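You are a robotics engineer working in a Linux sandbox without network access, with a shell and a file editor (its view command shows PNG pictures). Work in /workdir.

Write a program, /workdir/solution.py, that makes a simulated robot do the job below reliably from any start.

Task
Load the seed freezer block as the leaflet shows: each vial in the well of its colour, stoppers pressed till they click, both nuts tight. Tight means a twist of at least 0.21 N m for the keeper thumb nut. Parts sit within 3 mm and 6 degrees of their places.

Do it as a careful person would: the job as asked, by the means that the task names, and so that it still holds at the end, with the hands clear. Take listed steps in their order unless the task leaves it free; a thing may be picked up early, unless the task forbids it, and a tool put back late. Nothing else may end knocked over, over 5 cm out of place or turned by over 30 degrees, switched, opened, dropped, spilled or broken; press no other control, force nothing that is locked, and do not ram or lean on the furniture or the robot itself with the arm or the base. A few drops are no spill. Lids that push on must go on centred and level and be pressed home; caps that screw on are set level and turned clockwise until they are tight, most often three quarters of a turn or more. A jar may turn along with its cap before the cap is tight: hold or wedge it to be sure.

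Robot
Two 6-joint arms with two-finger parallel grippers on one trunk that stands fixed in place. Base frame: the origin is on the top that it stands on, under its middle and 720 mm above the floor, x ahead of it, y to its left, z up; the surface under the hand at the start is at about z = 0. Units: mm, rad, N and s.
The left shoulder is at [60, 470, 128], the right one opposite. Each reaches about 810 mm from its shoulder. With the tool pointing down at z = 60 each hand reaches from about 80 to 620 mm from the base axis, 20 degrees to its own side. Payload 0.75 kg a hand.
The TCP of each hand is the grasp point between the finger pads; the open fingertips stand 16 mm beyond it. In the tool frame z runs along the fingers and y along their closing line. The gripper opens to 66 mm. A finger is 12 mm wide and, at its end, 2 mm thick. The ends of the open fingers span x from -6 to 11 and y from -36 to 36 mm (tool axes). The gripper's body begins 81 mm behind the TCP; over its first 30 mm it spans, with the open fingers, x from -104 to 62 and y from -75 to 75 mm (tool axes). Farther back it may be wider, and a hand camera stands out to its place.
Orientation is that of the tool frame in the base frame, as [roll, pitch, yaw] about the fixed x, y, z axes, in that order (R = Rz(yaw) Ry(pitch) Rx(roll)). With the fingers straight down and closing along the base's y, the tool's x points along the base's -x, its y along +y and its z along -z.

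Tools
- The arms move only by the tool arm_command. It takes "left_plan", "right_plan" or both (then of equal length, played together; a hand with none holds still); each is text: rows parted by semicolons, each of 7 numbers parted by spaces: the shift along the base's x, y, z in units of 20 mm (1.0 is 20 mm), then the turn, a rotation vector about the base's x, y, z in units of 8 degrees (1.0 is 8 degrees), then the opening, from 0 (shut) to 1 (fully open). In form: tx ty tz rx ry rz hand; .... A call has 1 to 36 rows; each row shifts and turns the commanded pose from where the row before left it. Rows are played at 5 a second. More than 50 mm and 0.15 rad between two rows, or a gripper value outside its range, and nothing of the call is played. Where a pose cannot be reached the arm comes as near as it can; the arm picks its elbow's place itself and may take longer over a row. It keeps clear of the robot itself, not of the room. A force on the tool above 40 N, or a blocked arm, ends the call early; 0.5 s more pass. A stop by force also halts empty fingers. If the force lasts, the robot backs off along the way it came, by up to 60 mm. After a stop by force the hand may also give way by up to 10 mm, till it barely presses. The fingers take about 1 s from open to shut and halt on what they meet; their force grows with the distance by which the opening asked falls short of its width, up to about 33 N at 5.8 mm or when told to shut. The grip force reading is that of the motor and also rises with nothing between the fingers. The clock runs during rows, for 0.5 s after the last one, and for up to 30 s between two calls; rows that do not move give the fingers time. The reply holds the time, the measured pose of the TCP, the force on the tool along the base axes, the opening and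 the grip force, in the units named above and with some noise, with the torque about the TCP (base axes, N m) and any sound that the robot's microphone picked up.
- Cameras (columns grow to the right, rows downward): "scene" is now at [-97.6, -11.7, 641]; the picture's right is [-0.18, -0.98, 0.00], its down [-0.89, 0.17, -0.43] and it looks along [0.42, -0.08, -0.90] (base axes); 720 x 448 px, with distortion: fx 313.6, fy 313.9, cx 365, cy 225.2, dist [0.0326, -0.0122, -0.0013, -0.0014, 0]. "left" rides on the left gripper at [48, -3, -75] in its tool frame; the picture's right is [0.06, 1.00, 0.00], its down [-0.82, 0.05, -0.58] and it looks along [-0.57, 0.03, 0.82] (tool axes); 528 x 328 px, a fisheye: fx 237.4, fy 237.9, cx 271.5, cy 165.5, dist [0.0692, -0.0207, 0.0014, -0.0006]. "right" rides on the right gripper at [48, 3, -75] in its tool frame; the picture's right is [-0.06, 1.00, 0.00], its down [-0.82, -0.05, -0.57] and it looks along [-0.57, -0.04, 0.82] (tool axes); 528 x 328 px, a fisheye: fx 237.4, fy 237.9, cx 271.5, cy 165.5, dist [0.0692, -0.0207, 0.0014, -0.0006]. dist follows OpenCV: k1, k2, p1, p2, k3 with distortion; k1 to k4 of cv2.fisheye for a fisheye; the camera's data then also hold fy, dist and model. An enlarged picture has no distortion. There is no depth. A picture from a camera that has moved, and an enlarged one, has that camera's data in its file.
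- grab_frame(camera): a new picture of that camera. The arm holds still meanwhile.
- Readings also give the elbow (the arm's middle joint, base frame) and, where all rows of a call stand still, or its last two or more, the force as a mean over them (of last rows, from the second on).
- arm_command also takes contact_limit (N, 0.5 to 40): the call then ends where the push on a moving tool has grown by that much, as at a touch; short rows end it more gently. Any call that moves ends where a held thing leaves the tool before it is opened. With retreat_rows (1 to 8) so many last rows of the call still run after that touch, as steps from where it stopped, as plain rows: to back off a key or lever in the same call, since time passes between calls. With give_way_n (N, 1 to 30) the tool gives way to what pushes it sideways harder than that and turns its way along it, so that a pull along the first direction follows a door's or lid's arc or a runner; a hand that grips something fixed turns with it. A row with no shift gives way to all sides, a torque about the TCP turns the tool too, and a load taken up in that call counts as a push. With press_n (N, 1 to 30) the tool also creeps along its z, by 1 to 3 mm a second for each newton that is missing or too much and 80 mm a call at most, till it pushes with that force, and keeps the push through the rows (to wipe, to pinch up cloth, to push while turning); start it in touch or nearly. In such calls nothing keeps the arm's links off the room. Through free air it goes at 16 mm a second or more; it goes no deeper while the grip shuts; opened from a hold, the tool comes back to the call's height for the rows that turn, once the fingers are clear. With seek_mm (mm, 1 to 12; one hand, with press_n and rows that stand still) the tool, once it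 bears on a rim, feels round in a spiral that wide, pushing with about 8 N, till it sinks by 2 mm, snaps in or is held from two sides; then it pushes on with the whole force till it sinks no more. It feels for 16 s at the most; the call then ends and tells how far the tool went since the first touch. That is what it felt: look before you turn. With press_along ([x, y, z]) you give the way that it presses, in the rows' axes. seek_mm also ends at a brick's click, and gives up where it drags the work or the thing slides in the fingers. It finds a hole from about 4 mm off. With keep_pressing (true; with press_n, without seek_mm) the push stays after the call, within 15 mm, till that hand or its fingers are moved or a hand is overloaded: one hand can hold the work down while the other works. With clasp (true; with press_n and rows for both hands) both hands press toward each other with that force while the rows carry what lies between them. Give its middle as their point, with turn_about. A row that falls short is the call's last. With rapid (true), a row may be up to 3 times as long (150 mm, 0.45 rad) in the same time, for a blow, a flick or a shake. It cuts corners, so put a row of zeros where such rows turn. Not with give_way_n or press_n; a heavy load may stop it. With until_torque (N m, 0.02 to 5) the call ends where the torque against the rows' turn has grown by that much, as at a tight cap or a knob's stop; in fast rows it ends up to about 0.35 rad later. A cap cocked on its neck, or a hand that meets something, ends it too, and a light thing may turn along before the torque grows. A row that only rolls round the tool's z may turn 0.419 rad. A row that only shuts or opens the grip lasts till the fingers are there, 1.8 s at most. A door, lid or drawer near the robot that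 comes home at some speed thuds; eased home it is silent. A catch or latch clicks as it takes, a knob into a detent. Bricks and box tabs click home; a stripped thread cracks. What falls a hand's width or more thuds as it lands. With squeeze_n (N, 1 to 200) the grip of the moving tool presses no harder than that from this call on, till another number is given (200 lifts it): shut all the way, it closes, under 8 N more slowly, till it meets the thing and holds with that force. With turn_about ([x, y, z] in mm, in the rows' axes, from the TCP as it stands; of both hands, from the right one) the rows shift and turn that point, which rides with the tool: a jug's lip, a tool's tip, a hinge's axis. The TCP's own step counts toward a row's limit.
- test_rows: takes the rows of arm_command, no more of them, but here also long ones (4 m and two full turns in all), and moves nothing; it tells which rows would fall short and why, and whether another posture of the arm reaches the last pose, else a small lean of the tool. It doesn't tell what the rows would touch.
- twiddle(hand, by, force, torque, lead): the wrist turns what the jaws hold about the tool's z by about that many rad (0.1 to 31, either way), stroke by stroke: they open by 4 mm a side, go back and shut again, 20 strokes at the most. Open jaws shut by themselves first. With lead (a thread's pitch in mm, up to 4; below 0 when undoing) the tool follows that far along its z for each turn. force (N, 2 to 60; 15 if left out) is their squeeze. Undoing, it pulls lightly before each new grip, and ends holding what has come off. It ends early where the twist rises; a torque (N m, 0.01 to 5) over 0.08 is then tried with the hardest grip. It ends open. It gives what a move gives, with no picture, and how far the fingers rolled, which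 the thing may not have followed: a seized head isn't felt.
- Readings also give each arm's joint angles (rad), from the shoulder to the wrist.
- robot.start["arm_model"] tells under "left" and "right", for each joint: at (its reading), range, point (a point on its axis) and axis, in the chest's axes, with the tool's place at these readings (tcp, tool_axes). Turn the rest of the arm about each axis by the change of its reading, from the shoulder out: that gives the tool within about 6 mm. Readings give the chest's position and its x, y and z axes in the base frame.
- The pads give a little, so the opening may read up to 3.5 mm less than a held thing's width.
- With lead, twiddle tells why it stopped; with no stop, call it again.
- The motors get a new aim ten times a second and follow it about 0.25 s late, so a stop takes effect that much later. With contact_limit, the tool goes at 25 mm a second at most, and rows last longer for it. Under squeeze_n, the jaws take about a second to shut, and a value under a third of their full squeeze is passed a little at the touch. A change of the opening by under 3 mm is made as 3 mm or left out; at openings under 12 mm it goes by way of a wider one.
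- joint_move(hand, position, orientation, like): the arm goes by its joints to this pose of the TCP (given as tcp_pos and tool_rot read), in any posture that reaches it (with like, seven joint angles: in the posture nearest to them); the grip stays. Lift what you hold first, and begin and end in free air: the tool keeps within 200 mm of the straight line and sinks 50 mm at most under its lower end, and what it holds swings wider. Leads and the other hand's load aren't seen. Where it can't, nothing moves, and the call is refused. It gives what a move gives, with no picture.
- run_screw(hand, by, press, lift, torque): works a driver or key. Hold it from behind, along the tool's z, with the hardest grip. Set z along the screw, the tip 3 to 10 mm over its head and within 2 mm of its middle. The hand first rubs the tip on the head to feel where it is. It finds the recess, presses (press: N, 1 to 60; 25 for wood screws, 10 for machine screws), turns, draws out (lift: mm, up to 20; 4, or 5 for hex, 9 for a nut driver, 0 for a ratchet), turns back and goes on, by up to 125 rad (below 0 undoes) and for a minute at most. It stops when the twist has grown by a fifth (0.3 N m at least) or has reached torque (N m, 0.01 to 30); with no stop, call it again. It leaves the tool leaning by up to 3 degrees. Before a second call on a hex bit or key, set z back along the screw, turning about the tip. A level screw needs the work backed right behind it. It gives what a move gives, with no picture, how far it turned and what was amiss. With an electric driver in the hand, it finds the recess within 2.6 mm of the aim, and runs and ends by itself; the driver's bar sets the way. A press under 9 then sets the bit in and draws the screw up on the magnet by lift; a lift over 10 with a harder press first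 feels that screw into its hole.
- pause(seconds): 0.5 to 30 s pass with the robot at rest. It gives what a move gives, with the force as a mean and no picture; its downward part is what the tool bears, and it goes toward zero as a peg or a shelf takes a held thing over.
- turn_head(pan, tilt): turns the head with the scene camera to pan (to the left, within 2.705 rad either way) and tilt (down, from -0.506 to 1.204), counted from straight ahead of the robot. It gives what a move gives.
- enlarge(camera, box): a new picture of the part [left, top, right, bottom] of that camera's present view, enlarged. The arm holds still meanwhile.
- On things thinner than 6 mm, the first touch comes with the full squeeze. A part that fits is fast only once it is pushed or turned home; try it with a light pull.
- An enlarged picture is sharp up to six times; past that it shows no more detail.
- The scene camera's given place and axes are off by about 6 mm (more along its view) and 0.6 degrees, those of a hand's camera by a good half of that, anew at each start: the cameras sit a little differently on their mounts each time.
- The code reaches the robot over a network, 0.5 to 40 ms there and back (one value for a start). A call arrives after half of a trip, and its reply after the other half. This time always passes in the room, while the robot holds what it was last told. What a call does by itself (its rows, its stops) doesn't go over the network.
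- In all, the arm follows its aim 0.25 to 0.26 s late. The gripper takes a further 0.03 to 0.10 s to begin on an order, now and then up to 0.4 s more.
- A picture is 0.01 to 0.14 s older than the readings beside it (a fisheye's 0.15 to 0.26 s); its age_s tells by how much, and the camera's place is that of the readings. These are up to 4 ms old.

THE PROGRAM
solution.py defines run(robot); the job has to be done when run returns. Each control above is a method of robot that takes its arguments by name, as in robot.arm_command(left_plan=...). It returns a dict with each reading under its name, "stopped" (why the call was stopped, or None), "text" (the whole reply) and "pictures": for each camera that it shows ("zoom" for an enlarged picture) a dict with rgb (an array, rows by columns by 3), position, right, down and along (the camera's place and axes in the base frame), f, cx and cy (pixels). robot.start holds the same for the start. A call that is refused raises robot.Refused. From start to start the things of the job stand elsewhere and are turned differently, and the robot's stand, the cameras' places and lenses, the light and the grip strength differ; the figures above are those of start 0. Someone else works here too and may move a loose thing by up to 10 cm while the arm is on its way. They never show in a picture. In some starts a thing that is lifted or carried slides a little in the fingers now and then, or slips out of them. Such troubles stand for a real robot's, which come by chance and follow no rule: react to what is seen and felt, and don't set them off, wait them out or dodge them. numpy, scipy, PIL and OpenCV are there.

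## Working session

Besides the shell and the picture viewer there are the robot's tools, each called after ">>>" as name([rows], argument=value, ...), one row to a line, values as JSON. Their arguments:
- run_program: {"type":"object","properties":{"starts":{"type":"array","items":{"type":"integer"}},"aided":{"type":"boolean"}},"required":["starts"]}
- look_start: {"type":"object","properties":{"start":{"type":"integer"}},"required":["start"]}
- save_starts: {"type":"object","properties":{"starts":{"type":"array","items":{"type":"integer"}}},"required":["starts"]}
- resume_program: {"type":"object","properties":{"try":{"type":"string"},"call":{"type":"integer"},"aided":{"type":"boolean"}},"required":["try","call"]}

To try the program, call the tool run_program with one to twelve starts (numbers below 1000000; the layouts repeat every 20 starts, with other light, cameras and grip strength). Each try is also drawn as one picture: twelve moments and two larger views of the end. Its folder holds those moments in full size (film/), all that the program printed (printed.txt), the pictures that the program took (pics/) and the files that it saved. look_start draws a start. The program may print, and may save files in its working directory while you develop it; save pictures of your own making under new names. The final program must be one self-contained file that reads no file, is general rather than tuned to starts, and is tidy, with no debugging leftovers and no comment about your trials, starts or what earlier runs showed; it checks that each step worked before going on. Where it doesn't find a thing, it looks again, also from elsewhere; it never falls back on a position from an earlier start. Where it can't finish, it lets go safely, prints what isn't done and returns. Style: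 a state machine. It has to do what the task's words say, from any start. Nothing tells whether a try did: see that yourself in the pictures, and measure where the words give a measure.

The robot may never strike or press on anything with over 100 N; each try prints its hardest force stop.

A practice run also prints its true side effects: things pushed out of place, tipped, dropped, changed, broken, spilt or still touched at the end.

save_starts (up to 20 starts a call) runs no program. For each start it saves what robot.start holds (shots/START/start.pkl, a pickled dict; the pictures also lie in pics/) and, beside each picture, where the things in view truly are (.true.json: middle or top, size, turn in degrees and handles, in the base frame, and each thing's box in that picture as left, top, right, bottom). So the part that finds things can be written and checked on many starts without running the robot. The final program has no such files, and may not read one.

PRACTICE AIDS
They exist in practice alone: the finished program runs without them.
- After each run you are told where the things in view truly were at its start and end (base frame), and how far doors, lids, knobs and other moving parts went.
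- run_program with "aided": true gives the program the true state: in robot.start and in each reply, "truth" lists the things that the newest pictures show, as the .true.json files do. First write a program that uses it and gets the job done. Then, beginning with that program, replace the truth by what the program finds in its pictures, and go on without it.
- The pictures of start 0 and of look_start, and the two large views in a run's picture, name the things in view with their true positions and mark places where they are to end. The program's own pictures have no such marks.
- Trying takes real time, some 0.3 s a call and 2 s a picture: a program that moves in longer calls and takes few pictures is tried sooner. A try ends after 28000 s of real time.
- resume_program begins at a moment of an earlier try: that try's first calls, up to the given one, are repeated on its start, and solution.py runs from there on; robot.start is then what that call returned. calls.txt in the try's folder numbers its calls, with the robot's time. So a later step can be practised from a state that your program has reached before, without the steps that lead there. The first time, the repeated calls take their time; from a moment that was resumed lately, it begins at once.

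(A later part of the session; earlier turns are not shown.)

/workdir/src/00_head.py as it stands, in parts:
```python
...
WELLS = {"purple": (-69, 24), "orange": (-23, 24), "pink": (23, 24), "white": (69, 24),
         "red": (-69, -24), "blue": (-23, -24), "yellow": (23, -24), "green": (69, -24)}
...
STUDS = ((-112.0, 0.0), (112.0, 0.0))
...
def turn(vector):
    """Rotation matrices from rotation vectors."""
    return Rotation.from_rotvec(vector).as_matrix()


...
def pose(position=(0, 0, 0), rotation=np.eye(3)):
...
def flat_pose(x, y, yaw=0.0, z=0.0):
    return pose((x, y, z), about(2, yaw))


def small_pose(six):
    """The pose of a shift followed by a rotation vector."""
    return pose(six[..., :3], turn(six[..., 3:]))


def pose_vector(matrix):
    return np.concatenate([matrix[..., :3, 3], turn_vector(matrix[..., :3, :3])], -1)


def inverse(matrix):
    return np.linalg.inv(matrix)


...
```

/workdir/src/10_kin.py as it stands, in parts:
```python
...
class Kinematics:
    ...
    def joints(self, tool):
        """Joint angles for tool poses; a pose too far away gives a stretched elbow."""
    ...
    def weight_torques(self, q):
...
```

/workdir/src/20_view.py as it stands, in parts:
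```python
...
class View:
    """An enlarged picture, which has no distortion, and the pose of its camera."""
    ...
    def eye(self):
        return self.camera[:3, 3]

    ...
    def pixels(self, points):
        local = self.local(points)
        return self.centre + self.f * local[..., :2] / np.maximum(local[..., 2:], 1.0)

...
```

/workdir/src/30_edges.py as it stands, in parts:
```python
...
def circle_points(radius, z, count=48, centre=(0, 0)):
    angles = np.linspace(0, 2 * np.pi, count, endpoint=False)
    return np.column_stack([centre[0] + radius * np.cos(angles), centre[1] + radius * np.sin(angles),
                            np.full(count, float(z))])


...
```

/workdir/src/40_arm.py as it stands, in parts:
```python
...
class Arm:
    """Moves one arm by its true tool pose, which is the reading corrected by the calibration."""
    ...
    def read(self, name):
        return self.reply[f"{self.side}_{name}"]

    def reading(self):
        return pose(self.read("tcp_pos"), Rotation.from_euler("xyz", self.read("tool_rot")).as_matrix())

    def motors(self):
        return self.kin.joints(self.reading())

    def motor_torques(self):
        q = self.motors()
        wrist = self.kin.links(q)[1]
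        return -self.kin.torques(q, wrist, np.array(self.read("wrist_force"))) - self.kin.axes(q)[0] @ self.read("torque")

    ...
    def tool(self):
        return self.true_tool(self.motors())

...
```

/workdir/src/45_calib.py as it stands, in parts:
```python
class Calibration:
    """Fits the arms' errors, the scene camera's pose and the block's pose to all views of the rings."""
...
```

```bash
cd /workdir && cat > dev/an1.py <<'EOF'
import sys,pickle,glob
sys.path.insert(0,'/workdir')
exec(''.join(open(f).read() for f in sorted(glob.glob('/workdir/src/*.py'))))
np.set_printoptions(precision=1, suppress=True, linewidth=190)
class R: pass
def load(run):
    r=R(); r.start=pickle.load(open(run+'/start.pkl','rb')); return r,pickle.load(open(run+'/calls.pkl','rb'))
def trace(run,side):
    r,L=load(run); a=Arm(r,side); cmd=a.reading(); out=[]
    for n,name,k,rep in L:
        if name=='arm_command' and side+'_plan' in k:
            for row in k[side+'_plan'].split(';'):
                v=np.array(row.split(),float)
                cmd=pose(cmd[:3,3]+20*v[:3],turn(np.radians(8*v[3:6]))@cmd[:3,:3])
            a.reply=rep
            out.append((n,a.kin.joints(cmd),a.motors(),a.motor_torques(),cmd[:3,3]-a.reading()[:3,3],a.kin.weight_torques(a.motors()),np.array(a.read('joint angles'))))
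    return a,out
if __name__=='__main__':
    a,o=trace(sys.argv[1],sys.argv[2])
    pq=o[0][2]
    for n,c,q,t,d,w,j in o:
        print(n,'dq',(q-pq)*1000,'lag',(c-q)*1000,'t',np.round(t,2)*10,'w',w[1:3]); pq=q
EOF
python3 dev/an1.py runs/009_start1 right
```

```text
2 dq [0. 0. 0. 0. 0. 0.] lag [  9.3 -15.3  28.6 -16.5 -23.9   3.2] t [ -5.3 -23.9  13.4   1.3   0.1  -0.5] w [2.6 4.2]
65 dq [ 1092.1   675.1  -480.7  -226.2  -260.8 -1687.2] lag [  8.7  -5.   19.3 -14.9 -48.5   9. ] t [ -0.2  17.  -18.   -1.   -3.1  -0.6] w [6.9 4. ]
66 dq [ 186.6  115.1  -86.8  -37.   -40.6 -275.3] lag [  2.8  -9.4  25.5 -11.9 -52.7   2.6] t [  1.2  19.  -18.8  -1.1  -1.8  -0.6] w [7.5 4. ]
68 dq [-320.   183.9 -319.4  500.5   34.2  117.6] lag [ -1.  -22.   42.7  -0.5 -56.3  -0.9] t [  2.   14.  -19.3   0.9   3.2   0.5] w [8.7 4.2]
70 dq [  0.8  -6.2  26.7   5.6 -21.9   0.4] lag [  4.7 -56.8  44.3   3.8 -53.9  -9.4] t [  3.6 -34.6  12.6   1.3  -3.2   0.3] w [8.7 4.2]
72 dq [ 333.6 -310.8  503.2 -579.1 -331.2  931.3] lag [ 12.4 -34.1  23.8 -43.3 -29.6  38.6] t [  2.9 -32.9  14.4  -0.9  -3.4  -0.4] w [7.  4.3]
74 dq [-291.9    3.7  -45.5  555.8  -35.2 1206.8] lag [-2.4 -5.1 -9.8 -3.7  0.2  5.1] t [-6.1 -8.1 -6.2  1.5 -3.6  1.2] w [7.2 4.4]
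76 dq [  29.4  278.4 -448.  -147.4  569.5  644.6] lag [  2.7  12.  -13.3   1.2   5.5   1.4] t [  2.7  28.3 -12.2  -0.9   3.1   0.1] w [8.5 4.1]
78 dq [  31.2  -43.   117.1   93.3 -291.1  320.4] lag [  1.4 -28.1  -1.3   9.9  -0.6  -3.3] t [  6.5 -36.2   4.6   1.1  -2.1   0.9] w [8.4 4.2]
80 dq [ 201.7  167.5 -326.4 -405.6  -15.8  766.8] lag [ -3.9   2.6  -2.1  14.9 -11.1  -8.9] t [  3.5  23.9 -11.5  -1.    3.    0.3] w [9.3 4.3]
82 dq [-6.5 -0.8 21.  13.8 -2.5 -3.2] lag [-12.3 -32.6  11.9  25.6 -16.7 -19.8] t [  0.5 -25.    7.9   0.8   0.9  -0.3] w [9.2 4.3]
84 dq [-2.1 -0.1 -8.3  4.4 -9.2 -9.4] lag [-12.6 -36.   -0.8  27.  -13.3 -15.1] t [ -0.  -24.2 -12.   -0.5  -3.2   0. ] w [9.3 4.3]
86 dq [ -231.9  -124.8   183.5   312.6   338.  -1073.6] lag [ -5.2 -26.5  -4.    5.4   9.9  -7.4] t [ -5.4 -40.4   9.9   1.    3.4  -0.4] w [8.5 4.1]
88 dq [ -48.3 -279.4  495.3  213.4 -622.  -730.4] lag [  2.7 -28.2   0.9 -13.9  -5.1   9.1] t [ -4.  -36.4  14.5   1.1  -3.2   0.2] w [7.1 4.4]
90 dq [ 12.   -3.3   3.7 -32.1  -7.   30.1] lag [  8.  -26.9   1.  -16.6  -6.9   9.6] t [  6.4 -31.2   6.5  -1.1  -1.7  -0.4] w [7.1 4.4]
92 dq [  282.9     8.1    -8.5  -545.    111.9 -1211.7] lag [ 11.9  -0.2  16.8 -33.1 -33.5  22.6] t [  2.6  18.1 -14.4  -1.3   3.1  -0.7] w [7.  4.2]
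94 dq [-316.   311.2 -538.3  547.2  331.9 -880.6] lag [ -1.4 -21.2  43.4   2.2 -59.1 -10.9] t [ -2.3  21.3 -15.5   1.5   3.1  -0.4] w [8.7 4.2]
96 dq [ 314.5 -204.6  344.5 -517.4  -27.9 -129.4] lag [  9.1 -52.4  46.3 -17.3 -57.5   9.6] t [  5.3 -41.1  10.1  -1.3  -1.4  -0.5] w [7.4 4. ]
98 dq [-107.9  250.4 -426.6  215.1  261.6 1995. ] lag [  2.4   2.5   4.6 -13.1  -8.3   9.9] t [ -6.5  23.5 -12.3   0.8   3.3   0.5] w [8.9 4.2]
99 dq [-11.7 -35.   94.2  23.3 -84.3  -9.2] lag [  8.1  -1.8   5.3 -13.8  -8.7   7.9] t [ 5.   7.4 15.5  1.1 -3.5  0.4] w [8.8 4.2]
101 dq [ -1.4  -6.2 -17.5  -1.6   7.8  -8.2] lag [  8.6  -3.3  13.6 -12.8 -12.4  12.1] t [ 2.7  7.6 12.8  1.5 -3.   0.3] w [8.8 4.2]
103 dq [ -3.    4.2 -10.3   2.9   1.1   2.9] lag [ 10.1   6.9  12.2 -14.7 -12.9  11.7] t [-3.3 20.4 14.6  1.2 -0.8  0.4] w [8.8 4.2]
105 dq [  9.2 -15.   43.1  -5.4 -19.2   9.4] lag [  9.1  10.4  -0.5 -11.4  -4.2   8.8] t [ 1.7 24.2 12.4  1.4 -0.9  0.4] w [8.7 4.2]
107 dq [ 2.2  4.1 -4.8  3.9 -2.3  1.9] lag [ 10.3   9.6   0.5 -12.4  -2.2   8.2] t [ 2.4 24.  10.2 -0.5  0.1  0.5] w [8.7 4.2]
109 dq [ -3.6   0.3  -6.9   0.4   7.7 -10.6] lag [  9.   11.2  -2.2 -13.3   0.1  11.8] t [ 5.3 17.   4.1  1.1  0.1  0.3] w [8.7 4.2]
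111 dq [ -2.6  23.6 -44.7   1.9  23.1   2.5] lag [  8.7   6.1   9.6 -16.1  -7.4  11.2] t [-1.1 20.7 14.5  0.8 -3.6  0.4] w [8.8 4.2]
113 dq [ -6.8  -9.7  33.6  -5.9 -12.9  -6.6] lag [  9.    0.2   2.5 -12.7  -6.3  11.5] t [ 5.4  0.1 11.5  0.7 -3.7  0.5] w [8.8 4.2]
115 dq [ 15.5 -19.8  15.    1.6  -3.2  15.4] lag [  7.6 -36.8  10.6 -12.1 -12.9  10.3] t [  7.  -32.1  14.1   0.2  -2.6   0.2] w [8.7 4.2]
117 dq [-18.6   6.3 -35.6   7.9   9.6 -19. ] lag [  6.   13.3 -15.9 -17.7   2.3   8.6] t [ -6.1  22.6 -13.9   1.1   3.3   0. ] w [8.7 4.2]
119 dq [-12.5   2.1   8.4  -8.1  17.5 -11.9] lag [  5.8 -26.9   3.  -20.8  -2.4   7.6] t [ -4.2 -29.5  12.5  -1.    0.6  -0.4] w [8.7 4.2]
121 dq [  33.2   40.8 -106.     2.    44.9   35.6] lag [ 10.6   3.8   1.6 -16.2  -8.6   9.1] t [ -1.4  22.4 -14.1  -0.5   3.2   0.1] w [8.9 4.2]
123 dq [  3.5 -44.8 141.4  -6.8 -80.5  -1.8] lag [  8.9 -31.1  -0.5 -16.4  -2.3   5.5] t [  0.6 -36.2  12.5  -0.8  -3.1  -0.6] w [8.7 4.2]
125 dq [-29.8  -3.1   4.9   9.7  -4.6 -22.6] lag [  4.3 -37.6  12.  -12.5 -13.8   2.6] t [ -2.2 -36.6  11.    0.9  -3.   -0.3] w [8.7 4.2]
127 dq [-1116.2  -998.5   868.8    -6.5   148.4    18.3] lag [  7.3 -14.7  30.9 -15.2 -21.8   9.1] t [ -2.  -20.3  14.2  -0.1   2.9  -0.3] w [2.4 4.2]
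```

```bash
cd /workdir && cat > dev/an2.py <<'EOF'
exec(open('/workdir/dev/an1.py').read().split("if __name__")[0])
from scipy.optimize import least_squares
for run in ('runs/009_start1','runs/009_start8','runs/009_start15'):
  for side in('left','right'):
    a,o=trace(run,side)
    C=np.array([a.kin.tool(x[1]) for x in o]); Q=np.array([x[2] for x in o]); T=np.array([x[3] for x in o]); W=np.array([x[5] for x in o])
    def lag(p): return a.kin.joints(pose(C[:,:3,3]+p[:3],C[:,:3,:3]@turn(p[3:6])))-Q
    def res(p): return ((lag(p)-T*p[6:12]*1e-3-W*np.r_[0,p[12:16],0]*1e-3)*1000).ravel()
    s=least_squares(res,np.r_[np.zeros(6),10,9,5,30,14,70,0,0,0,0],loss='soft_l1')
    p=s.x; print(run,side,'off',p[:3],p[3:6]*1000,'k',1000/p[6:12],'sag',p[12:],'rms',res(p).reshape(-1,6).std(0))
    if run.endswith('t1') and side=='right':
        pq=Q[0]
        for l,t,r,q,w in zip(lag(p),T,res(p).reshape(-1,6),Q,W): print('  dq',(q-pq)*1000,'lag',l*1000,'res',r,w[1:3]); pq=q
EOF
python3 dev/an2.py
```

```text
runs/009_start1 left off [-0.2  1.5 10.8] [ 18.8 -13.8  -1. ] k [163.  132.2 256.4  39.4 107.   22.6] sag [-2.4 -1.2  2.2 -0.1] rms [2.1 3.4 5.6 3.3 4.5 4.7]
runs/009_start1 right off [0.4 0.  8.2] [-15.6 -13.2   1.5] k [175.4 144.2 222.7  43.8 437.4  12.5] sag [ -2.2  -1.7 -12.2  -6.7] rms [3.  3.3 5.1 3.2 4.1 3.8]
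  dq [0. 0. 0. 0. 0. 0.] lag [ -4.7 -21.5   6.1  -0.4  -8.2  -8.8] res [-1.7  0.7  7.  -3.6 -7.2 -4.9] [2.6 4.2]
  dq [ 1092.1   675.1  -480.7  -226.2  -260.8 -1687.2] lag [  3.1   2.7 -22.1  -0.8   0.3  -5.5] res [ 3.2  5.8 -7.3  1.9  1.3 -0.4] [6.9 4. ]
  dq [ 186.6  115.1  -86.8  -37.   -40.6 -275.3] lag [ -0.   -1.1 -17.5  -2.6  -0.3  -9.7] res [-0.7  2.  -2.4  0.8  0.1 -5.2] [7.5 4. ]
  dq [-320.   183.9 -319.4  500.5   34.2  117.6] lag [-5.4 -7.6 -9.9  6.6  0.4  4. ] res [-6.6  1.4  5.6  0.5  0.4  0.3] [8.7 4.2]
  dq [  0.8  -6.2  26.7   5.6 -21.9   0.4] lag [  0.2 -42.4  -8.2  10.7   2.8  -4.3] res [-1.8  0.3 -7.   3.8  4.2 -7. ] [8.7 4.2]
  dq [ 333.6 -310.8  503.2 -579.1 -331.2  931.3] lag [  2.5 -37.9  -4.4  -7.7   1.3   2.3] res [ 0.9  0.  -3.8 -4.5  4.1  5.8] [7.  4.3]
  dq [-291.9    3.7  -45.5  555.8  -35.2 1206.8] lag [ -7.4 -18.9 -11.7   9.8  -0.5  -2.6] res [ -3.9   2.1  -1.6   5.2   3.1 -11.9] [7.2 4.4]
  dq [  29.4  278.4 -448.  -147.4  569.5  644.6] lag [  2.6  -5.3 -11.9  -0.2   0.9   4.2] res [ 1.  -6.6  0.5  2.2  0.7  3.7] [8.5 4.1]
  dq [  31.2  -43.   117.1   93.3 -291.1  320.4] lag [  4.3 -43.5  -1.9  -0.2  -4.3   7.2] res [ 0.6 -0.3  3.1 -2.9 -2.3 -0.4] [8.4 4.2]
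  dq [ 201.7  167.5 -326.4 -405.6  -15.8  766.8] lag [  2.   -2.7 -15.3  -6.   -0.2   1.6] res [-0.   0.7 -2.9 -0.2  0.8 -1. ] [9.3 4.3]
  dq [-6.5 -0.8 21.  13.8 -2.5 -3.2] lag [ -6.3 -37.9  -1.7   4.5  -5.6  -8.6] res [-6.5 -0.6  1.9  6.1 -4.2 -6.5] [9.2 4.3]
  dq [-2.1 -0.1 -8.3  4.4 -9.2 -9.4] lag [ -6.6 -40.5 -15.8   5.8  -1.9  -3.9] res [-6.5 -3.7 -3.2 10.3  0.6 -4.2] [9.3 4.3]
  dq [ -231.9  -124.8   183.5   312.6   338.  -1073.6] lag [ -5.4 -42.4  -5.2   4.1   6.5  -4.1] res [-2.3  3.9 -2.8  2.2  6.2 -0.6] [8.5 4.1]
  dq [ -48.3 -279.4  495.3  213.4 -622.  -730.4] lag [ -2.5 -41.7  -1.4   0.8  -4.7   0.9] res [-0.2 -1.1 -0.6 -3.4 -1.2 -0.5] [7.1 4.4]
  dq [ 12.   -3.3   3.7 -32.1  -7.   30.1] lag [  2.8 -40.5  -1.2  -2.   -6.8   1. ] res [-0.8 -3.6  3.2 -1.1 -3.6  4.3] [7.1 4.4]
  dq [  282.9     8.1    -8.5  -545.    111.9 -1211.7] lag [  2.2  -3.5 -11.3  -1.   -0.4  -9.3] res [ 0.8 -0.9  2.2  2.5  0.8 -3.6] [7.  4.2]
  dq [-316.   311.2 -538.3  547.2  331.9 -880.6] lag [ -5.7  -5.5 -11.3   8.6  -1.8  -4. ] res [-4.4 -1.5  2.6  0.8 -1.8 -0.6] [8.7 4.2]
  dq [ 314.5 -204.6  344.5 -517.4  -27.9 -129.4] lag [  6.2 -42.8   1.9  -8.5  -4.8  -2.1] res [ 3.2  1.7  4.1 -4.7 -4.4  1.8] [7.4 4. ]
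  dq [-107.9  250.4 -426.6  215.1  261.6 1995. ] lag [-4.3 -8.6 -3.8  2.4 -2.3  4.5] res [-0.6 -5.6  8.7  0.7 -2.2  0.8] [8.9 4.2]
  dq [-11.7 -35.   94.2  23.3 -84.3  -9.2] lag [  1.2 -13.7  -1.5   2.   -3.1   1.4] res [-1.6  0.1 -1.5 -0.6 -1.3 -1.7] [8.8 4.2]
  dq [ -1.4  -6.2 -17.5  -1.6   7.8  -8.2] lag [  1.6 -14.7   5.9   3.1  -6.4   5.7] res [ 0.1 -1.   7.1 -0.4 -4.6  3. ] [8.8 4.2]
  dq [ -3.    4.2 -10.3   2.9   1.1   2.9] lag [ 3.3 -4.7  5.   1.2 -7.2  5.4] res [ 5.1  0.2  5.4 -1.5 -5.9  1.8] [8.8 4.2]
  dq [  9.2 -15.   43.1  -5.4 -19.2   9.4] lag [ 2.3 -1.6 -7.2  4.3  1.2  2.2] res [ 1.3  0.4 -5.8  1.   2.5 -1.3] [8.7 4.2]
  dq [ 2.2  4.1 -4.8  3.9 -2.3  1.9] lag [ 3.5 -2.5 -6.   3.4  3.2  1.7] res [ 2.1 -0.3 -3.6  4.3  4.2 -2.1] [8.7 4.2]
  dq [ -3.6   0.3  -6.9   0.4   7.7 -10.6] lag [ 2.1 -0.7 -9.2  2.5  5.8  5.4] res [-1.   6.4 -4.1 -0.1  6.9  2.7] [8.7 4.2]
  dq [ -2.6  23.6 -44.7   1.9  23.1   2.5] lag [ 1.8 -5.6  2.6 -0.4 -1.8  5.1] res [ 2.5 -0.9  3.  -2.3  0.1  2.1] [8.8 4.2]
  dq [ -6.8  -9.7  33.6  -5.9 -12.9  -6.6] lag [  2.1 -11.5  -4.7   3.2  -0.5   5.1] res [-1.   7.5 -2.9  1.6  1.4  1.2] [8.8 4.2]
  dq [ 15.5 -19.8  15.    1.6  -3.2  15.4] lag [  0.6 -47.3   1.4   3.9  -6.4   3.7] res [-3.4 -6.3  2.   3.4 -4.7  2.2] [8.7 4.2]
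  dq [-18.6   6.3 -35.6   7.9   9.6 -19. ] lag [ -0.9   2.7 -24.8  -1.6   8.8   2.5] res [  2.6   6.  -11.5  -4.3   9.2   2.4] [8.7 4.2]
  dq [-12.5   2.1   8.4  -8.1  17.5 -11.9] lag [ -1.3 -36.7  -7.7  -4.5   5.2   1.3] res [ 1.1  2.6 -6.3 -2.4  6.   4.6] [8.7 4.2]
  dq [  33.2   40.8 -106.     2.    44.9   35.6] lag [ 3.9 -6.3 -8.  -0.4 -2.4  4. ] res [ 4.7 -2.5  5.3  0.7 -1.9  3.1] [8.9 4.2]
  dq [  3.5 -44.8 141.4  -6.8 -80.5  -1.8] lag [  1.9 -41.9  -9.5  -0.4   4.   -1.3] res [ 1.6  2.  -8.1  1.5  5.8  3.8] [8.7 4.2]
  dq [-29.8  -3.1   4.9   9.7  -4.6 -22.6] lag [ -2.8 -48.1   2.7   3.9  -6.9  -4.3] res [-1.6 -3.9  4.7  1.7 -5.1 -1.8] [8.7 4.2]
  dq [-1116.2  -998.5   868.8    -6.5   148.4    18.3] lag [ -7.2 -20.    7.4   0.7  -6.4  -3.1] res [-6.1 -0.7  8.   0.8 -6.1 -0.8] [2.4 4.2]
runs/009_start8 left off [-1.2  0.9  8.9] [ 19.9 -15.3  -0.2] k [409.9 141.2 200.1  31.6 142.6  19.3] sag [ -1.8  -1.4 -11.8 -22.2] rms [3.6 4.8 6.9 2.5 4.2 5.1]
runs/009_start8 right off [-0.1 -0.8  6.3] [-10.3 -12.9   0.2] k [150.1 137.9 171.8  65.7 141.4  18.3] sag [ -2.4  -1.2 -11.1  -0.3] rms [1.6 4.4 5.8 2.4 3.9 3.3]
runs/009_start15 left off [-0.1  0.4  8.6] [ 16.1 -12.6   0.4] k [128.7 143.5 214.2  40.2 215.9  22.2] sag [-2.2 -1.8 -0.6 -1.1] rms [2.2 3.4 4.3 3.4 3.5 4.4]
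runs/009_start15 right off [-0.5 -0.6  7.1] [-14.2 -13.8  -1.1] k [137.4 140.2 209.   34.5 127.9  37.4] sag [-2.2 -1.5 -6.5 -3.7] rms [2.4 3.2 4.7 2.3 3.8 4.7]
```

```bash
cd /workdir && cat > dev/an3.py <<'EOF'
exec(open('/workdir/dev/an1.py').read().split("if __name__")[0])
np.set_printoptions(precision=2, suppress=True, linewidth=190)
from scipy.optimize import least_squares
data=[]
for run in ('runs/009_start1','runs/009_start8','runs/009_start15'):
    r,L=load(run); D=pickle.load(open(run+'/D.pkl','rb'))
    b=[t for t in r.start['truth'] if 'block' in t['name']][0]; b0=np.r_[b['centre'][:2],np.radians(b['yaw'])]
    arms={s:Arm(r,s) for s in('left','right')}
    rows={s:[d for d in D if d[0]==s and d[5]>.6 and d[1]=='cal'] for s in arms}
    data.append((run,arms,rows,b0))
def fit(mode):
    ng={'base':6,'z':7,'tq':13,'all':20}[mode]
    def res(p,raw=False):
        g=np.zeros(20); g[:ng]=p[:ng]; out=[];R=[]; k=ng
        for run,arms,rows,b0 in data:
            bl=flat_pose(*(b0+p[k:k+3]*[1,1,.01]),z=g[6]); k+=3
            for s,a in arms.items():
                e=p[k:k+12]; k+=12
                q=np.array([d[2] for d in rows[s]]); seen=np.array([d[3] for d in rows[s]]); t=np.array([d[7] for d in rows[s]])
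                w=a.kin.weight_torques(q)
                qq=q+e[:6]*.01+g[:6]*.001*w+g[7:13]*.001*t+g[13:19]*.01*(q-[0,.7,1.2,0,1.3,0])
                cam=a.kin.tool(qq)@a.mount@small_pose(e[6:]*[1,1,1,.002,.002,.002])
                m=pose_vector(inverse(bl)@cam@seen); R.append(m)
                wh=np.array([np.linalg.inv(np.linalg.cholesky(np.linalg.inv(d[4]+1e-4*np.eye(6))+Calibration.SLOP)) for d in rows[s]])
                out+=[(wh@m[...,None]).ravel(),e/[1.2,1.2,1.5,3.5,3.5,3.5,2.5,2.5,2.5,3,3,3]]
        out.append(p[:ng]/30)
        return np.vstack(R) if raw else np.concatenate(out)
    s=least_squares(res,np.zeros(ng+27*3),loss='soft_l1',f_scale=2)
    C=np.linalg.inv(s.jac.T@s.jac)
    print(mode,'cost',s.cost,'\n g',s.x[:ng],'\n sd',np.sqrt(np.diag(C))[:ng],'\n rms',res(s.x,True).std(0)*[1,1,1,57,57,57])
    if mode=='z':
      for i in range(3): p=s.x[ng+27*i:ng+27*i+27]; print(p[:3],'\n  ',p[3:15],'\n  ',p[15:])
for m in('base','z','tq','all'): fit(m)
EOF
python3 dev/an3.py; python3 - <<'EOF'
import json
for s in range(20):
    T=json.load(open(f'/workdir/shots/{s}/pics/000_scene.true.json'))['things']
    b=[t for t in T if 'block' in t['name']][0]; p=[t for t in T if 'plate' in t['name']]
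    print(s,b['centre'][:2],b['yaw'],[(q['centre'][:2],q['yaw']) for q in p])
EOF
```

```text
base cost 234.85461217573487 
 g [ 0.   -0.29  1.34 13.23 15.23 -9.24] 
 sd [30.    0.09  0.94  1.49  1.59  7.61] 
 rms [0.42 0.43 0.35 0.21 0.13 0.12]
z cost 206.4979235161739 
 g [ 0.   -0.39 -0.    3.87  7.36 -1.48  5.19] 
 sd [30.    0.09  0.95  1.93  1.9   7.6   0.69] 
 rms [0.4  0.42 0.34 0.17 0.11 0.11]
[2.57 0.01 0.56] 
   [-0.76  1.38 -0.87  2.54 -0.59  0.69 -4.01 -1.04 -0.65  0.25 -0.73  0.13] 
   [ 0.42  1.24 -0.74 -1.03 -1.78  0.72  0.85  5.59 -4.15 -2.42  0.5   0.34]
[ 6.13 -0.12 -0.31] 
   [-1.69  1.6  -1.43  4.73 -2.98 -2.02 -2.04 -1.05  2.43 -1.21  0.63  0.42] 
   [ 0.79  1.13 -1.22 -3.46 -1.2   3.22  2.58 -0.09 -2.91 -0.79  0.74  0.67]
[ 5.02 -2.95 -0.88] 
   [ 0.45  0.62 -0.38 -2.3  -2.31  1.28  1.35  1.57 -1.73 -1.33 -0.82 -0.57] 
   [-1.84  1.04 -0.82  2.14  0.14  7.04  0.1   3.82  4.63 -2.18  0.79  1.49]
tq cost 178.52608378193864 
 g [  0.    -0.54   0.03   1.01   5.4    4.42   5.05   0.07  -0.14  -0.6   -5.2   -2.03 -17.75] 
 sd [30.    0.1   0.97  2.    2.02  7.69  0.68  0.25  0.05  0.12  1.75  0.45  5.06] 
 rms [0.34 0.36 0.33 0.16 0.11 0.1 ]
all cost 174.71452563779116 
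 g [  0.     0.37  -1.11   8.15  11.95   3.25   4.93   0.13  -0.14  -0.62  -4.85  -2.17 -17.52  -0.19  -0.43   0.18   0.47   0.49  -0.03  -0.  ] 
 sd [30.    0.52  1.15  4.91  5.2  11.17  0.7   0.26  0.05  0.13  1.82  0.47  5.15  0.15  0.33  0.14  0.33  0.34  0.02 30.  ] 
 rms [0.34 0.36 0.33 0.16 0.11 0.1 ]
0 [317.0, -83.0] 109.0 [([573.0, -390.0], -150.0)]
1 [292.0, 41.0] -79.0 [([431.0, -99.0], 89.0)]
2 [379.0, 124.0] 174.0 [([485.0, -216.0], 74.0)]
3 [352.0, -22.0] -90.0 [([453.0, -438.0], -153.0)]
4 [375.0, 76.0] 172.0 [([559.0, -351.0], 163.0)]
5 [381.0, -54.0] -92.0 [([500.0, -442.0], -109.0)]
6 [383.0, -37.0] -90.0 [([433.0, -448.0], 113.0)]
7 [430.0, -28.0] -62.0 [([584.0, -383.0], 31.0)]
8 [189.0, -10.0] 114.0 [([526.0, -153.0], 98.0)]
9 [370.0, 89.0] -81.0 [([489.0, -256.0], -47.0)]
10 [407.0, -38.0] 92.0 [([437.0, -450.0], 97.0)]
11 [390.0, -29.0] -92.0 [([603.0, -437.0], 161.0)]
12 [378.0, -23.0] -96.0 [([521.0, -302.0], -92.0)]
13 [312.0, 41.0] -86.0 [([453.0, -334.0], 21.0)]
14 [344.0, 10.0] -13.0 [([505.0, -231.0], 82.0)]
15 [375.0, -22.0] 0.0 [([496.0, -288.0], 5.0)]
16 [164.0, 9.0] -91.0 [([455.0, -320.0], -90.0)]
17 [263.0, 54.0] -94.0 [([477.0, -346.0], 92.0)]
18 [150.0, -29.0] -84.0 [([446.0, -206.0], 101.0)]
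19 [330.0, 130.0] -90.0 [([497.0, -151.0], -84.0)]
```

```bash
cd /workdir && ls runs/009_start1/pics | head -8; cat runs/009_start1/pics/$(ls runs/009_start1/pics | grep json | sed -n 3p); cat > dev/lib.py <<'EOF'
import sys,pickle,glob,json
exec(''.join(open(f).read() for f in sorted(glob.glob('/workdir/src/*.py'))))
np.set_printoptions(precision=2, suppress=True, linewidth=190)
class R: pass
def load(run):
    r=R(); r.start=pickle.load(open(run+'/start.pkl','rb')); return r,pickle.load(open(run+'/calls.pkl','rb'))
def picture(path):
    p=json.load(open(path.replace('.png','.json'))); p['rgb']=cv2.imread(path)[...,::-1].copy(); return p
def draw(view,pts,img,col=(255,0,0),k=1):
    for u in view.pixels(pts): cv2.circle(img,tuple(int(x) for x in ((u+.5)*k-.5)*16),8,col,-1,cv2.LINE_AA,4)
def save(name,img): cv2.imwrite('/workdir/tmp/'+name+'.png',np.clip(img,0,255).astype(np.uint8)[...,::-1])
def sheet(imgs,cols):
    h=max(i.shape[0] for i in imgs); w=max(i.shape[1] for i in imgs); rows=(len(imgs)+cols-1)//cols
    S=np.zeros((h*rows,w*cols,3),np.uint8)
    for n,i in enumerate(imgs): S[n//cols*h:n//cols*h+i.shape[0],n%cols*w:n%cols*w+i.shape[1]]=np.clip(i,0,255)
    return S
EOF
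python3 - <<'EOF'
exec(open('/workdir/dev/lib.py').read())
fs=sorted(glob.glob('runs/009_start1/pics/*zoom*.png')); print(len(fs),fs[:3])
save('a',sheet([cv2.resize(picture(f)['rgb'],(264,264),interpolation=cv2.INTER_AREA) for f in fs[:16]],4))
EOF
```

```text
000_left.json
000_left.png
000_right.json
000_right.png
000_scene.json
000_scene.png
005_zoom.json
005_zoom.png
{"position": [-93.7, 3.9, 643.5], "right": [0.0572, -0.9984, 0.0], "down": [-0.8862, -0.0508, -0.4604], "along": [0.4597, 0.0263, -0.8877], "f": 304.8, "cx": 365.0, "cy": 225.2, "fy": 305.0, "dist": [0.0326, -0.0122, -0.0013, -0.0014, 0], "model": "radial", "age_s": 0.03}60 ['runs/009_start1/pics/005_zoom.png', 'runs/009_start1/pics/008_zoom.png', 'runs/009_start1/pics/010_zoom.png']
```

View /workdir/tmp/a.png

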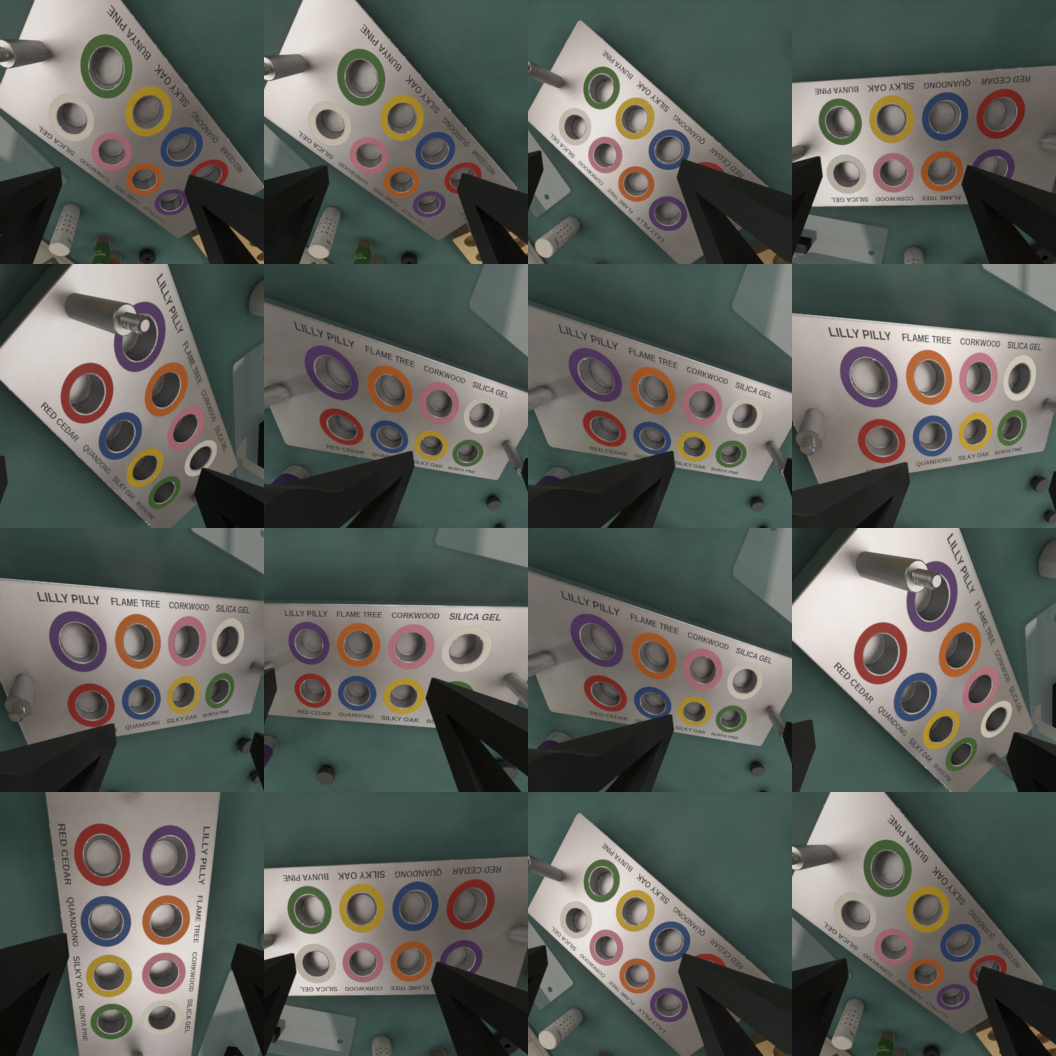

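```bash
cd /workdir && python3 - <<'EOF'
exec(open('/workdir/dev/lib.py').read())
fs=sorted(glob.glob('runs/009_start1/pics/*zoom*.png')); D=pickle.load(open('runs/009_start1/D.pkl','rb'))
out=[]
for i,c in((4,(-112,0,80)),(0,(112,0,80)),(4,(-69,-24,24)),(7,(-112,0,70))):
    p=picture(fs[i]); v=View(p,inverse(D[i][3])); k=3
    img=cv2.resize(p['rgb'],None,fx=k,fy=k,interpolation=cv2.INTER_CUBIC)
    for s in STUDS:
        draw(v,circle_points(3,99.5,24,s),img,(255,0,0),k); draw(v,circle_points(6,80,32,s),img,(0,255,0),k); draw(v,circle_points(6,24,32,s),img,(0,0,255),k)
    for w in WELLS.values():
        draw(v,circle_points(12.5,24,32,w),img,(0,255,255),k); draw(v,circle_points(12.5,6,32,w),img,(255,0,255),k);draw(v,circle_points(19.5,24,32,w),img,(255,255,0),k)
    u=(v.pixels(np.array([c]))[0]*k).astype(int); u=np.clip(u,250,528*k-250)
    out.append(img[u[1]-250:u[1]+250,u[0]-250:u[0]+250])
save('a',sheet(out,2))
EOF
```

```text
(no output)
```

View /workdir/tmp/a.png

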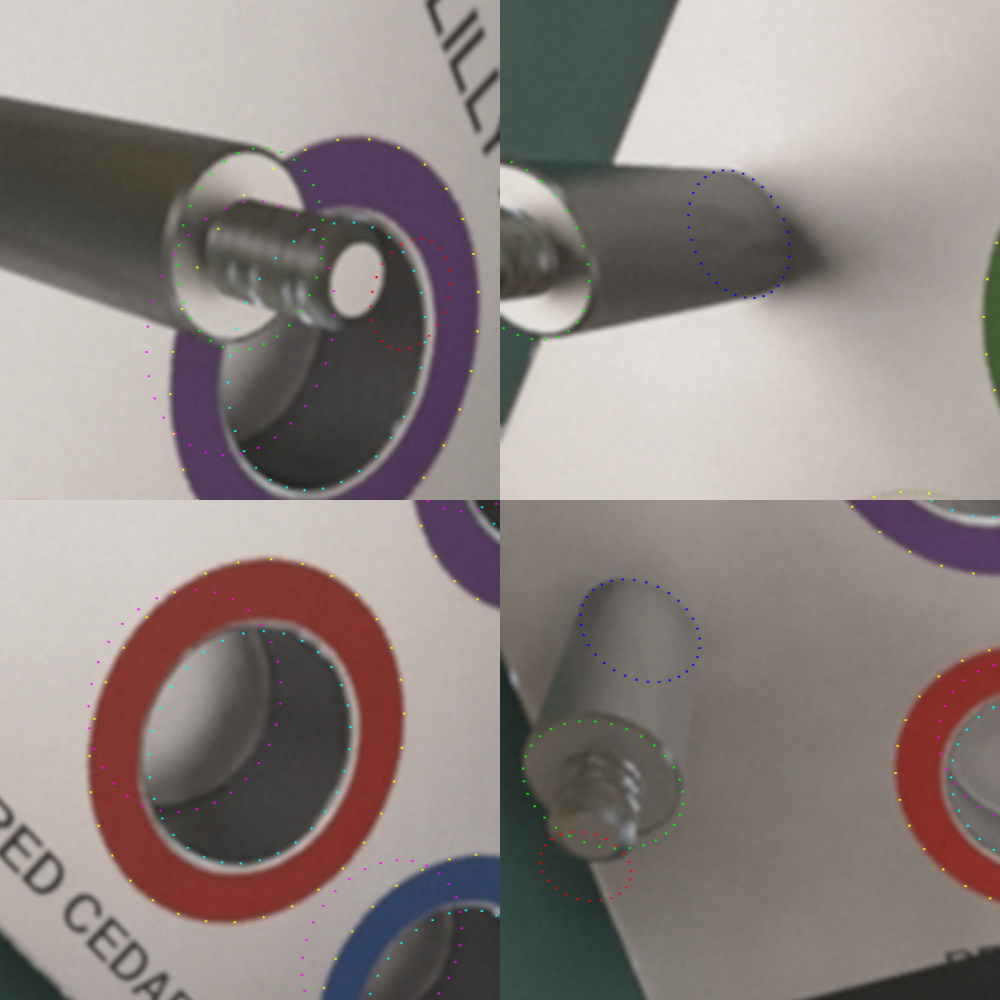

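```bash
cd /workdir && cat > dev/an3.py <<'EOF'
exec(open('/workdir/dev/lib.py').read())
from scipy.optimize import least_squares
data=[]
for run in ('runs/009_start1','runs/009_start8','runs/009_start15'):
    r,L=load(run); D=pickle.load(open(run+'/D.pkl','rb'))
    b=[t for t in r.start['truth'] if 'block' in t['name']][0]; b0=np.r_[b['centre'][:2],np.radians(b['yaw'])]
    arms={s:Arm(r,s) for s in('left','right')}
    rows={s:[d for d in D if d[0]==s and d[5]>.6 and d[1]=='cal'] for s in arms}
    data.append((run,arms,rows,b0))
def fit(mode,tie):
    ng={'base':6,'z':7,'tq':13,'all':19}[mode]
    def res(p,raw=False):
        g=np.zeros(20); g[:ng]=p[:ng]; out=[];R=[]; k=ng
        for run,arms,rows,b0 in data:
            bl=flat_pose(*(b0+p[k:k+3]*[1,1,.01]),z=5.8+g[6]); out.append(p[k:k+3]/.4*tie); k+=3
            for s,a in arms.items():
                e=p[k:k+12]; k+=12
                q=np.array([d[2] for d in rows[s]]); seen=np.array([d[3] for d in rows[s]]); t=np.array([d[7] for d in rows[s]])
                w=a.kin.weight_torques(q)
                qq=q+e[:6]*.01+g[:6]*.001*w+g[7:13]*.001*t+g[13:19]*.01*(q-[0,.7,1.2,0,1.3,0])
                cam=a.kin.tool(qq)@a.mount@small_pose(e[6:]*[1,1,1,.002,.002,.002])
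                m=pose_vector(inverse(bl)@cam@seen); R.append(m)
                wh=np.array([np.linalg.inv(np.linalg.cholesky(np.linalg.inv(d[4]+1e-4*np.eye(6))+Calibration.SLOP)) for d in rows[s]])
                out+=[(wh@m[...,None]).ravel(),e/[1.2,1.2,1.5,3.5,3.5,3.5,2.5,2.5,2.5,3,3,3]]
        out.append(p[:ng]/30)
        return np.vstack(R) if raw else np.concatenate(out)
    s=least_squares(res,np.zeros(ng+27*3),loss='soft_l1',f_scale=2)
    C=np.linalg.inv(s.jac.T@s.jac)
    print(mode,tie,'cost',s.cost,'\n g',s.x[:ng],'\n sd',np.sqrt(np.diag(C))[:ng],'\n rms',res(s.x,True).std(0)*[1,1,1,57,57,57])
    if mode=='tq':
      for i in range(3): p=s.x[ng+27*i:ng+27*i+27]; print(p[:3],'\n  ',p[3:15],'\n  ',p[15:])
for m in('base','tq','all'): fit(m,1)
fit('base',0)
EOF
python3 dev/an3.py
```

```text
base 1 cost 258.40630458680226 
 g [ 0.   -0.2   0.21  4.55  5.22 -5.5 ] 
 sd [30.    0.09  0.93  1.47  1.61  7.57] 
 rms [0.4  0.47 0.35 0.2  0.11 0.11]
tq 1 cost 228.19224298439514 
 g [  0.    -0.36   0.17   1.     3.28   0.78   0.07   0.13  -0.13  -0.61  -6.52  -1.87 -16.27] 
 sd [30.    0.1   0.96  2.02  2.03  7.73  0.68  0.25  0.05  0.12  1.78  0.45  5.09] 
 rms [0.33 0.41 0.34 0.18 0.11 0.1 ]
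[ 0.79 -0.08  0.55] 
   [-1.09  1.11 -0.6   2.57 -0.64  0.39 -3.97 -0.7  -1.17  0.44 -0.83  0.01] 
   [ 0.7   0.89 -0.45 -1.05 -1.77  0.99  0.86  5.82 -4.46 -2.18  0.35  0.28]
[ 3.22 -0.18 -0.29] 
   [-2.2   1.29 -1.12  4.72 -3.11 -2.49 -2.06 -0.94  1.8  -1.27  0.7   0.4 ] 
   [ 1.29  0.79 -0.91 -3.4  -1.25  3.7   2.8   0.1  -3.34 -0.67  0.29  0.38]
[ 2.49 -1.69 -0.74] 
   [ 0.13 -0.2   0.63 -2.2  -2.46  0.85  1.33  1.68 -2.02 -1.26 -0.68 -0.54] 
   [-1.32  0.8  -0.7   2.13  0.15  7.41  0.14  3.96  4.26 -1.92  0.64  1.39]
all 1 cost 226.3491343185934 
 g [  0.    -0.16  -0.36   7.1   10.42  -0.35  -0.06   0.17  -0.13  -0.61  -6.27  -2.05 -16.44  -0.09  -0.06   0.11   0.39   0.48  -0.02] 
 sd [30.    0.52  1.15  4.92  5.21 11.18  0.7   0.26  0.05  0.13  1.84  0.48  5.21  0.15  0.33  0.14  0.33  0.34  0.02] 
 rms [0.33 0.41 0.34 0.18 0.11 0.1 ]
base 0 cost 206.87257719830643 
 g [ 0.   -0.41 -0.16  2.78  6.44 -0.61] 
 sd [30.    0.09  0.94  1.48  1.6   7.54] 
 rms [0.4  0.42 0.34 0.17 0.11 0.11]
```

```bash
cd /workdir && cat > dev/an4.py <<'EOF'
exec(open('/workdir/dev/lib.py').read())
np.set_printoptions(precision=1, suppress=True, linewidth=190)
for run in ('runs/009_start1','runs/009_start15'):
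    r,L=load(run); D=pickle.load(open(run+'/D.pkl','rb')); by={n:rep for n,_,_,rep in L}
    for s in('left','right'):
        a=Arm(r,s); J=[];Qp=[];Qr=[]
        for d in D:
            if d[0]!=s: continue
            a.reply=by[d[8]-1]; J.append(np.array(a.read('joint angles'))[[0,1,3,4,5,6]]); Qp.append(d[2]); Qr.append(a.motors())
        J,Qp,Qr=map(np.array,(J,Qp,Qr))
        sg=np.sign([np.corrcoef(J[:,i],Qp[:,i])[0,1] for i in range(6)])
        dp=(J*sg-Qp)*1000; dr=(J*sg-Qr)*1000
        print(run,s,sg,'\n J-pic mean',dp.mean(0),'sd',dp.std(0),'fine sd',dp[16:].std(0),'\n J-read mean',dr.mean(0),'sd',dr.std(0),'fine sd',dr[16:].std(0))
        T=a.kin.tool(J*sg-np.round(dp.mean(0)/1000/(np.pi/2))*np.pi/2)
        e=T[:,:3,3]-a.kin.tool(Qp)[:,:3,3]; e2=T[:,:3,3]-a.kin.tool(Qr)[:,:3,3]
        print(' tcp J-pic',e.mean(0),e.std(0),e[16:].std(0),' J-read',e2.mean(0),e2.std(0),e2[16:].std(0))
print(J[-3:]*1000, a.reply['text'])
print(r.start['arm_model']['right'])
EOF
python3 dev/an4.py
```

```text
runs/009_start1 left [-1.  1.  1. -1.  1. -1.] 
 J-pic mean [  -2.4 -192.3  191.8    1.9    0.8   -1.2] sd [2.6 3.7 6.  2.6 4.3 3.4] fine sd [0.6 0.8 0.7 0.6 0.7 0.6] 
 J-read mean [   0.  -195.3  195.5    0.2    0.3    0.6] sd [0.9 0.9 1.3 1.2 1.1 1. ] fine sd [0.6 1.  0.9 0.9 1.  0.8]
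 tcp J-pic [-25.8  44.3  25.9] [ 4.3  4.1 11.7] [0.5 0.5 0.8]  J-read [-25.5  45.4  26.1] [ 4.1  4.2 11.8] [0.4 0.5 0.8]
runs/009_start1 right [1. 1. 1. 1. 1. 1.] 
 J-pic mean [  -0.9 -191.3  188.7   -1.3    3.8   -1.3] sd [1.6 3.5 6.4 1.8 3.1 1.9] fine sd [0.6 0.7 1.  0.5 0.8 0.6] 
 J-read mean [  -0.  -195.4  195.8    0.2    0.    -0.8] sd [0.7 0.8 1.2 1.1 1.2 0.9] fine sd [0.6 0.8 1.3 0.7 1.2 0.7]
 tcp J-pic [-20.6 -43.8  32.4] [5.1 3.7 6.8] [0.6 0.5 0.7]  J-read [-21.6 -44.3  32.3] [5.2 3.8 6.8] [0.7 0.5 0.7]
runs/009_start15 left [-1.  1.  1. -1.  1. -1.] 
 J-pic mean [  -2.3 -195.3  194.4   -0.5    1.7   -1.1] sd [1.8 2.3 4.  1.1 1.9 1.9] fine sd [0.6 0.6 1.1 0.6 1.  0.5] 
 J-read mean [   0.1 -195.7  195.7   -0.1    0.5    0.8] sd [0.8 0.9 1.4 1.2 1.4 1.2] fine sd [0.7 1.  1.4 1.  1.4 0.9]
 tcp J-pic [-26.7  40.8  33.6] [3.6 4.5 7.3] [0.4 0.7 1. ]  J-read [-25.6  41.5  33.4] [3.4 4.4 7.3] [0.4 0.7 1.1]
runs/009_start15 right [1. 1. 1. 1. 1. 1.] 
 J-pic mean [  -2.2 -193.8  192.5    1.1    1.2   -2. ] sd [2.2 4.1 7.6 1.4 4.  2.6] fine sd [0.5 1.1 1.1 0.5 0.9 0.6] 
 J-read mean [   0.1 -195.5  195.3    0.1    0.4   -0.6] sd [0.6 0.8 1.3 1.2 1.3 0.9] fine sd [0.6 0.7 1.4 0.9 0.9 0.8]
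 tcp J-pic [-26.9 -41.   32.2] [4.  4.1 7.3] [0.5 0.4 0.8]  J-read [-27.9 -40.9  32.2] [4.1 4.1 7.2] [0.6 0.4 0.8]
[[ 979.  579.  949.  -19. 1553.  -59.]
 [ 976.  548. 1068.  -24. 1485.  -59.]
 [ 955.  541. 1080.  -17. 1470.  -80.]] t: 160.1
left_tcp_pos: [279.3, 475.5, 240.0]
left_tool_rot: [3.109, -0.009, -3.12]
left_wrist_force: [1.2, -0.1, -0.2]
left_torque: [0.0, -0.03, -0.02]
left_grip_width: 65.9
left_grip_force: 0.1
left_joint angles: [0.005, -0.456, 0.0, 1.972, -0.031, 1.634, 0.023]
left_elbow: [-18.0, 470.1, 424.0]
right_tcp_pos: [360.7, -51.8, 139.3]
right_tool_rot: [-3.12, 0.049, -2.107]
right_wrist_force: [12.6, 18.2, 3.1]
right_torque: [-0.37, 0.18, -0.04]
right_grip_width: 65.9
right_grip_force: 0.1
right_joint angles: [0.955, 0.541, 0.0, 1.08, -0.017, 1.47, -0.08]
right_elbow: [179.1, -301.9, 353.9]
right joints allow a turn about the tool's z of: [3.142, -2.967]
chest position: [-0.0, -0.0, 128.0]
chest axes: [[1.0, 0.0, 0.0], [0.0, 1.0, 0.0], [0.0, 0.0, 1.0]]
head pan, tilt: [-0.009, 0.981]
{'at': [0.86586, 0.05393, 0.0, 1.37549, -0.0007, 1.72107, 0.86551], 'range': [[-3.05433, 3.05433], [-1.81514, 1.22173], [0.0, 0.0], [0.03491, 3.10669], [-3.05433, 3.05433], [-1.8326, 2.19911], [-3.05433, 3.05433]], 'point': [[60.0, -470.0, -48.0], [60.0, -470.0, 0.0], [60.0, -470.0, 0.0], [109.0, -412.4, 296.4], [237.3, -261.6, 324.6], [301.5, -186.2, 338.7], [300.9, -186.9, 233.9]], 'axis': [[0.0, 0.0, 1.0], [-0.7616, 0.648, 0.0], [0.0, 0.0, 0.0], [-0.7616, 0.648, 0.0], [0.6416, 0.754, 0.1409], [-0.7616, 0.6481, -0.0007], [-0.0052, -0.0071, -1.0]], 'slides': [False, False, False, False, False, False, False], 'tcp': [300.5, -187.6, 138.9], 'tool_axes': [[-1.0, 0.0005, 0.0044], [0.0005, 1.0, -0.0071], [-0.0044, -0.0071, -1.0]]}
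```

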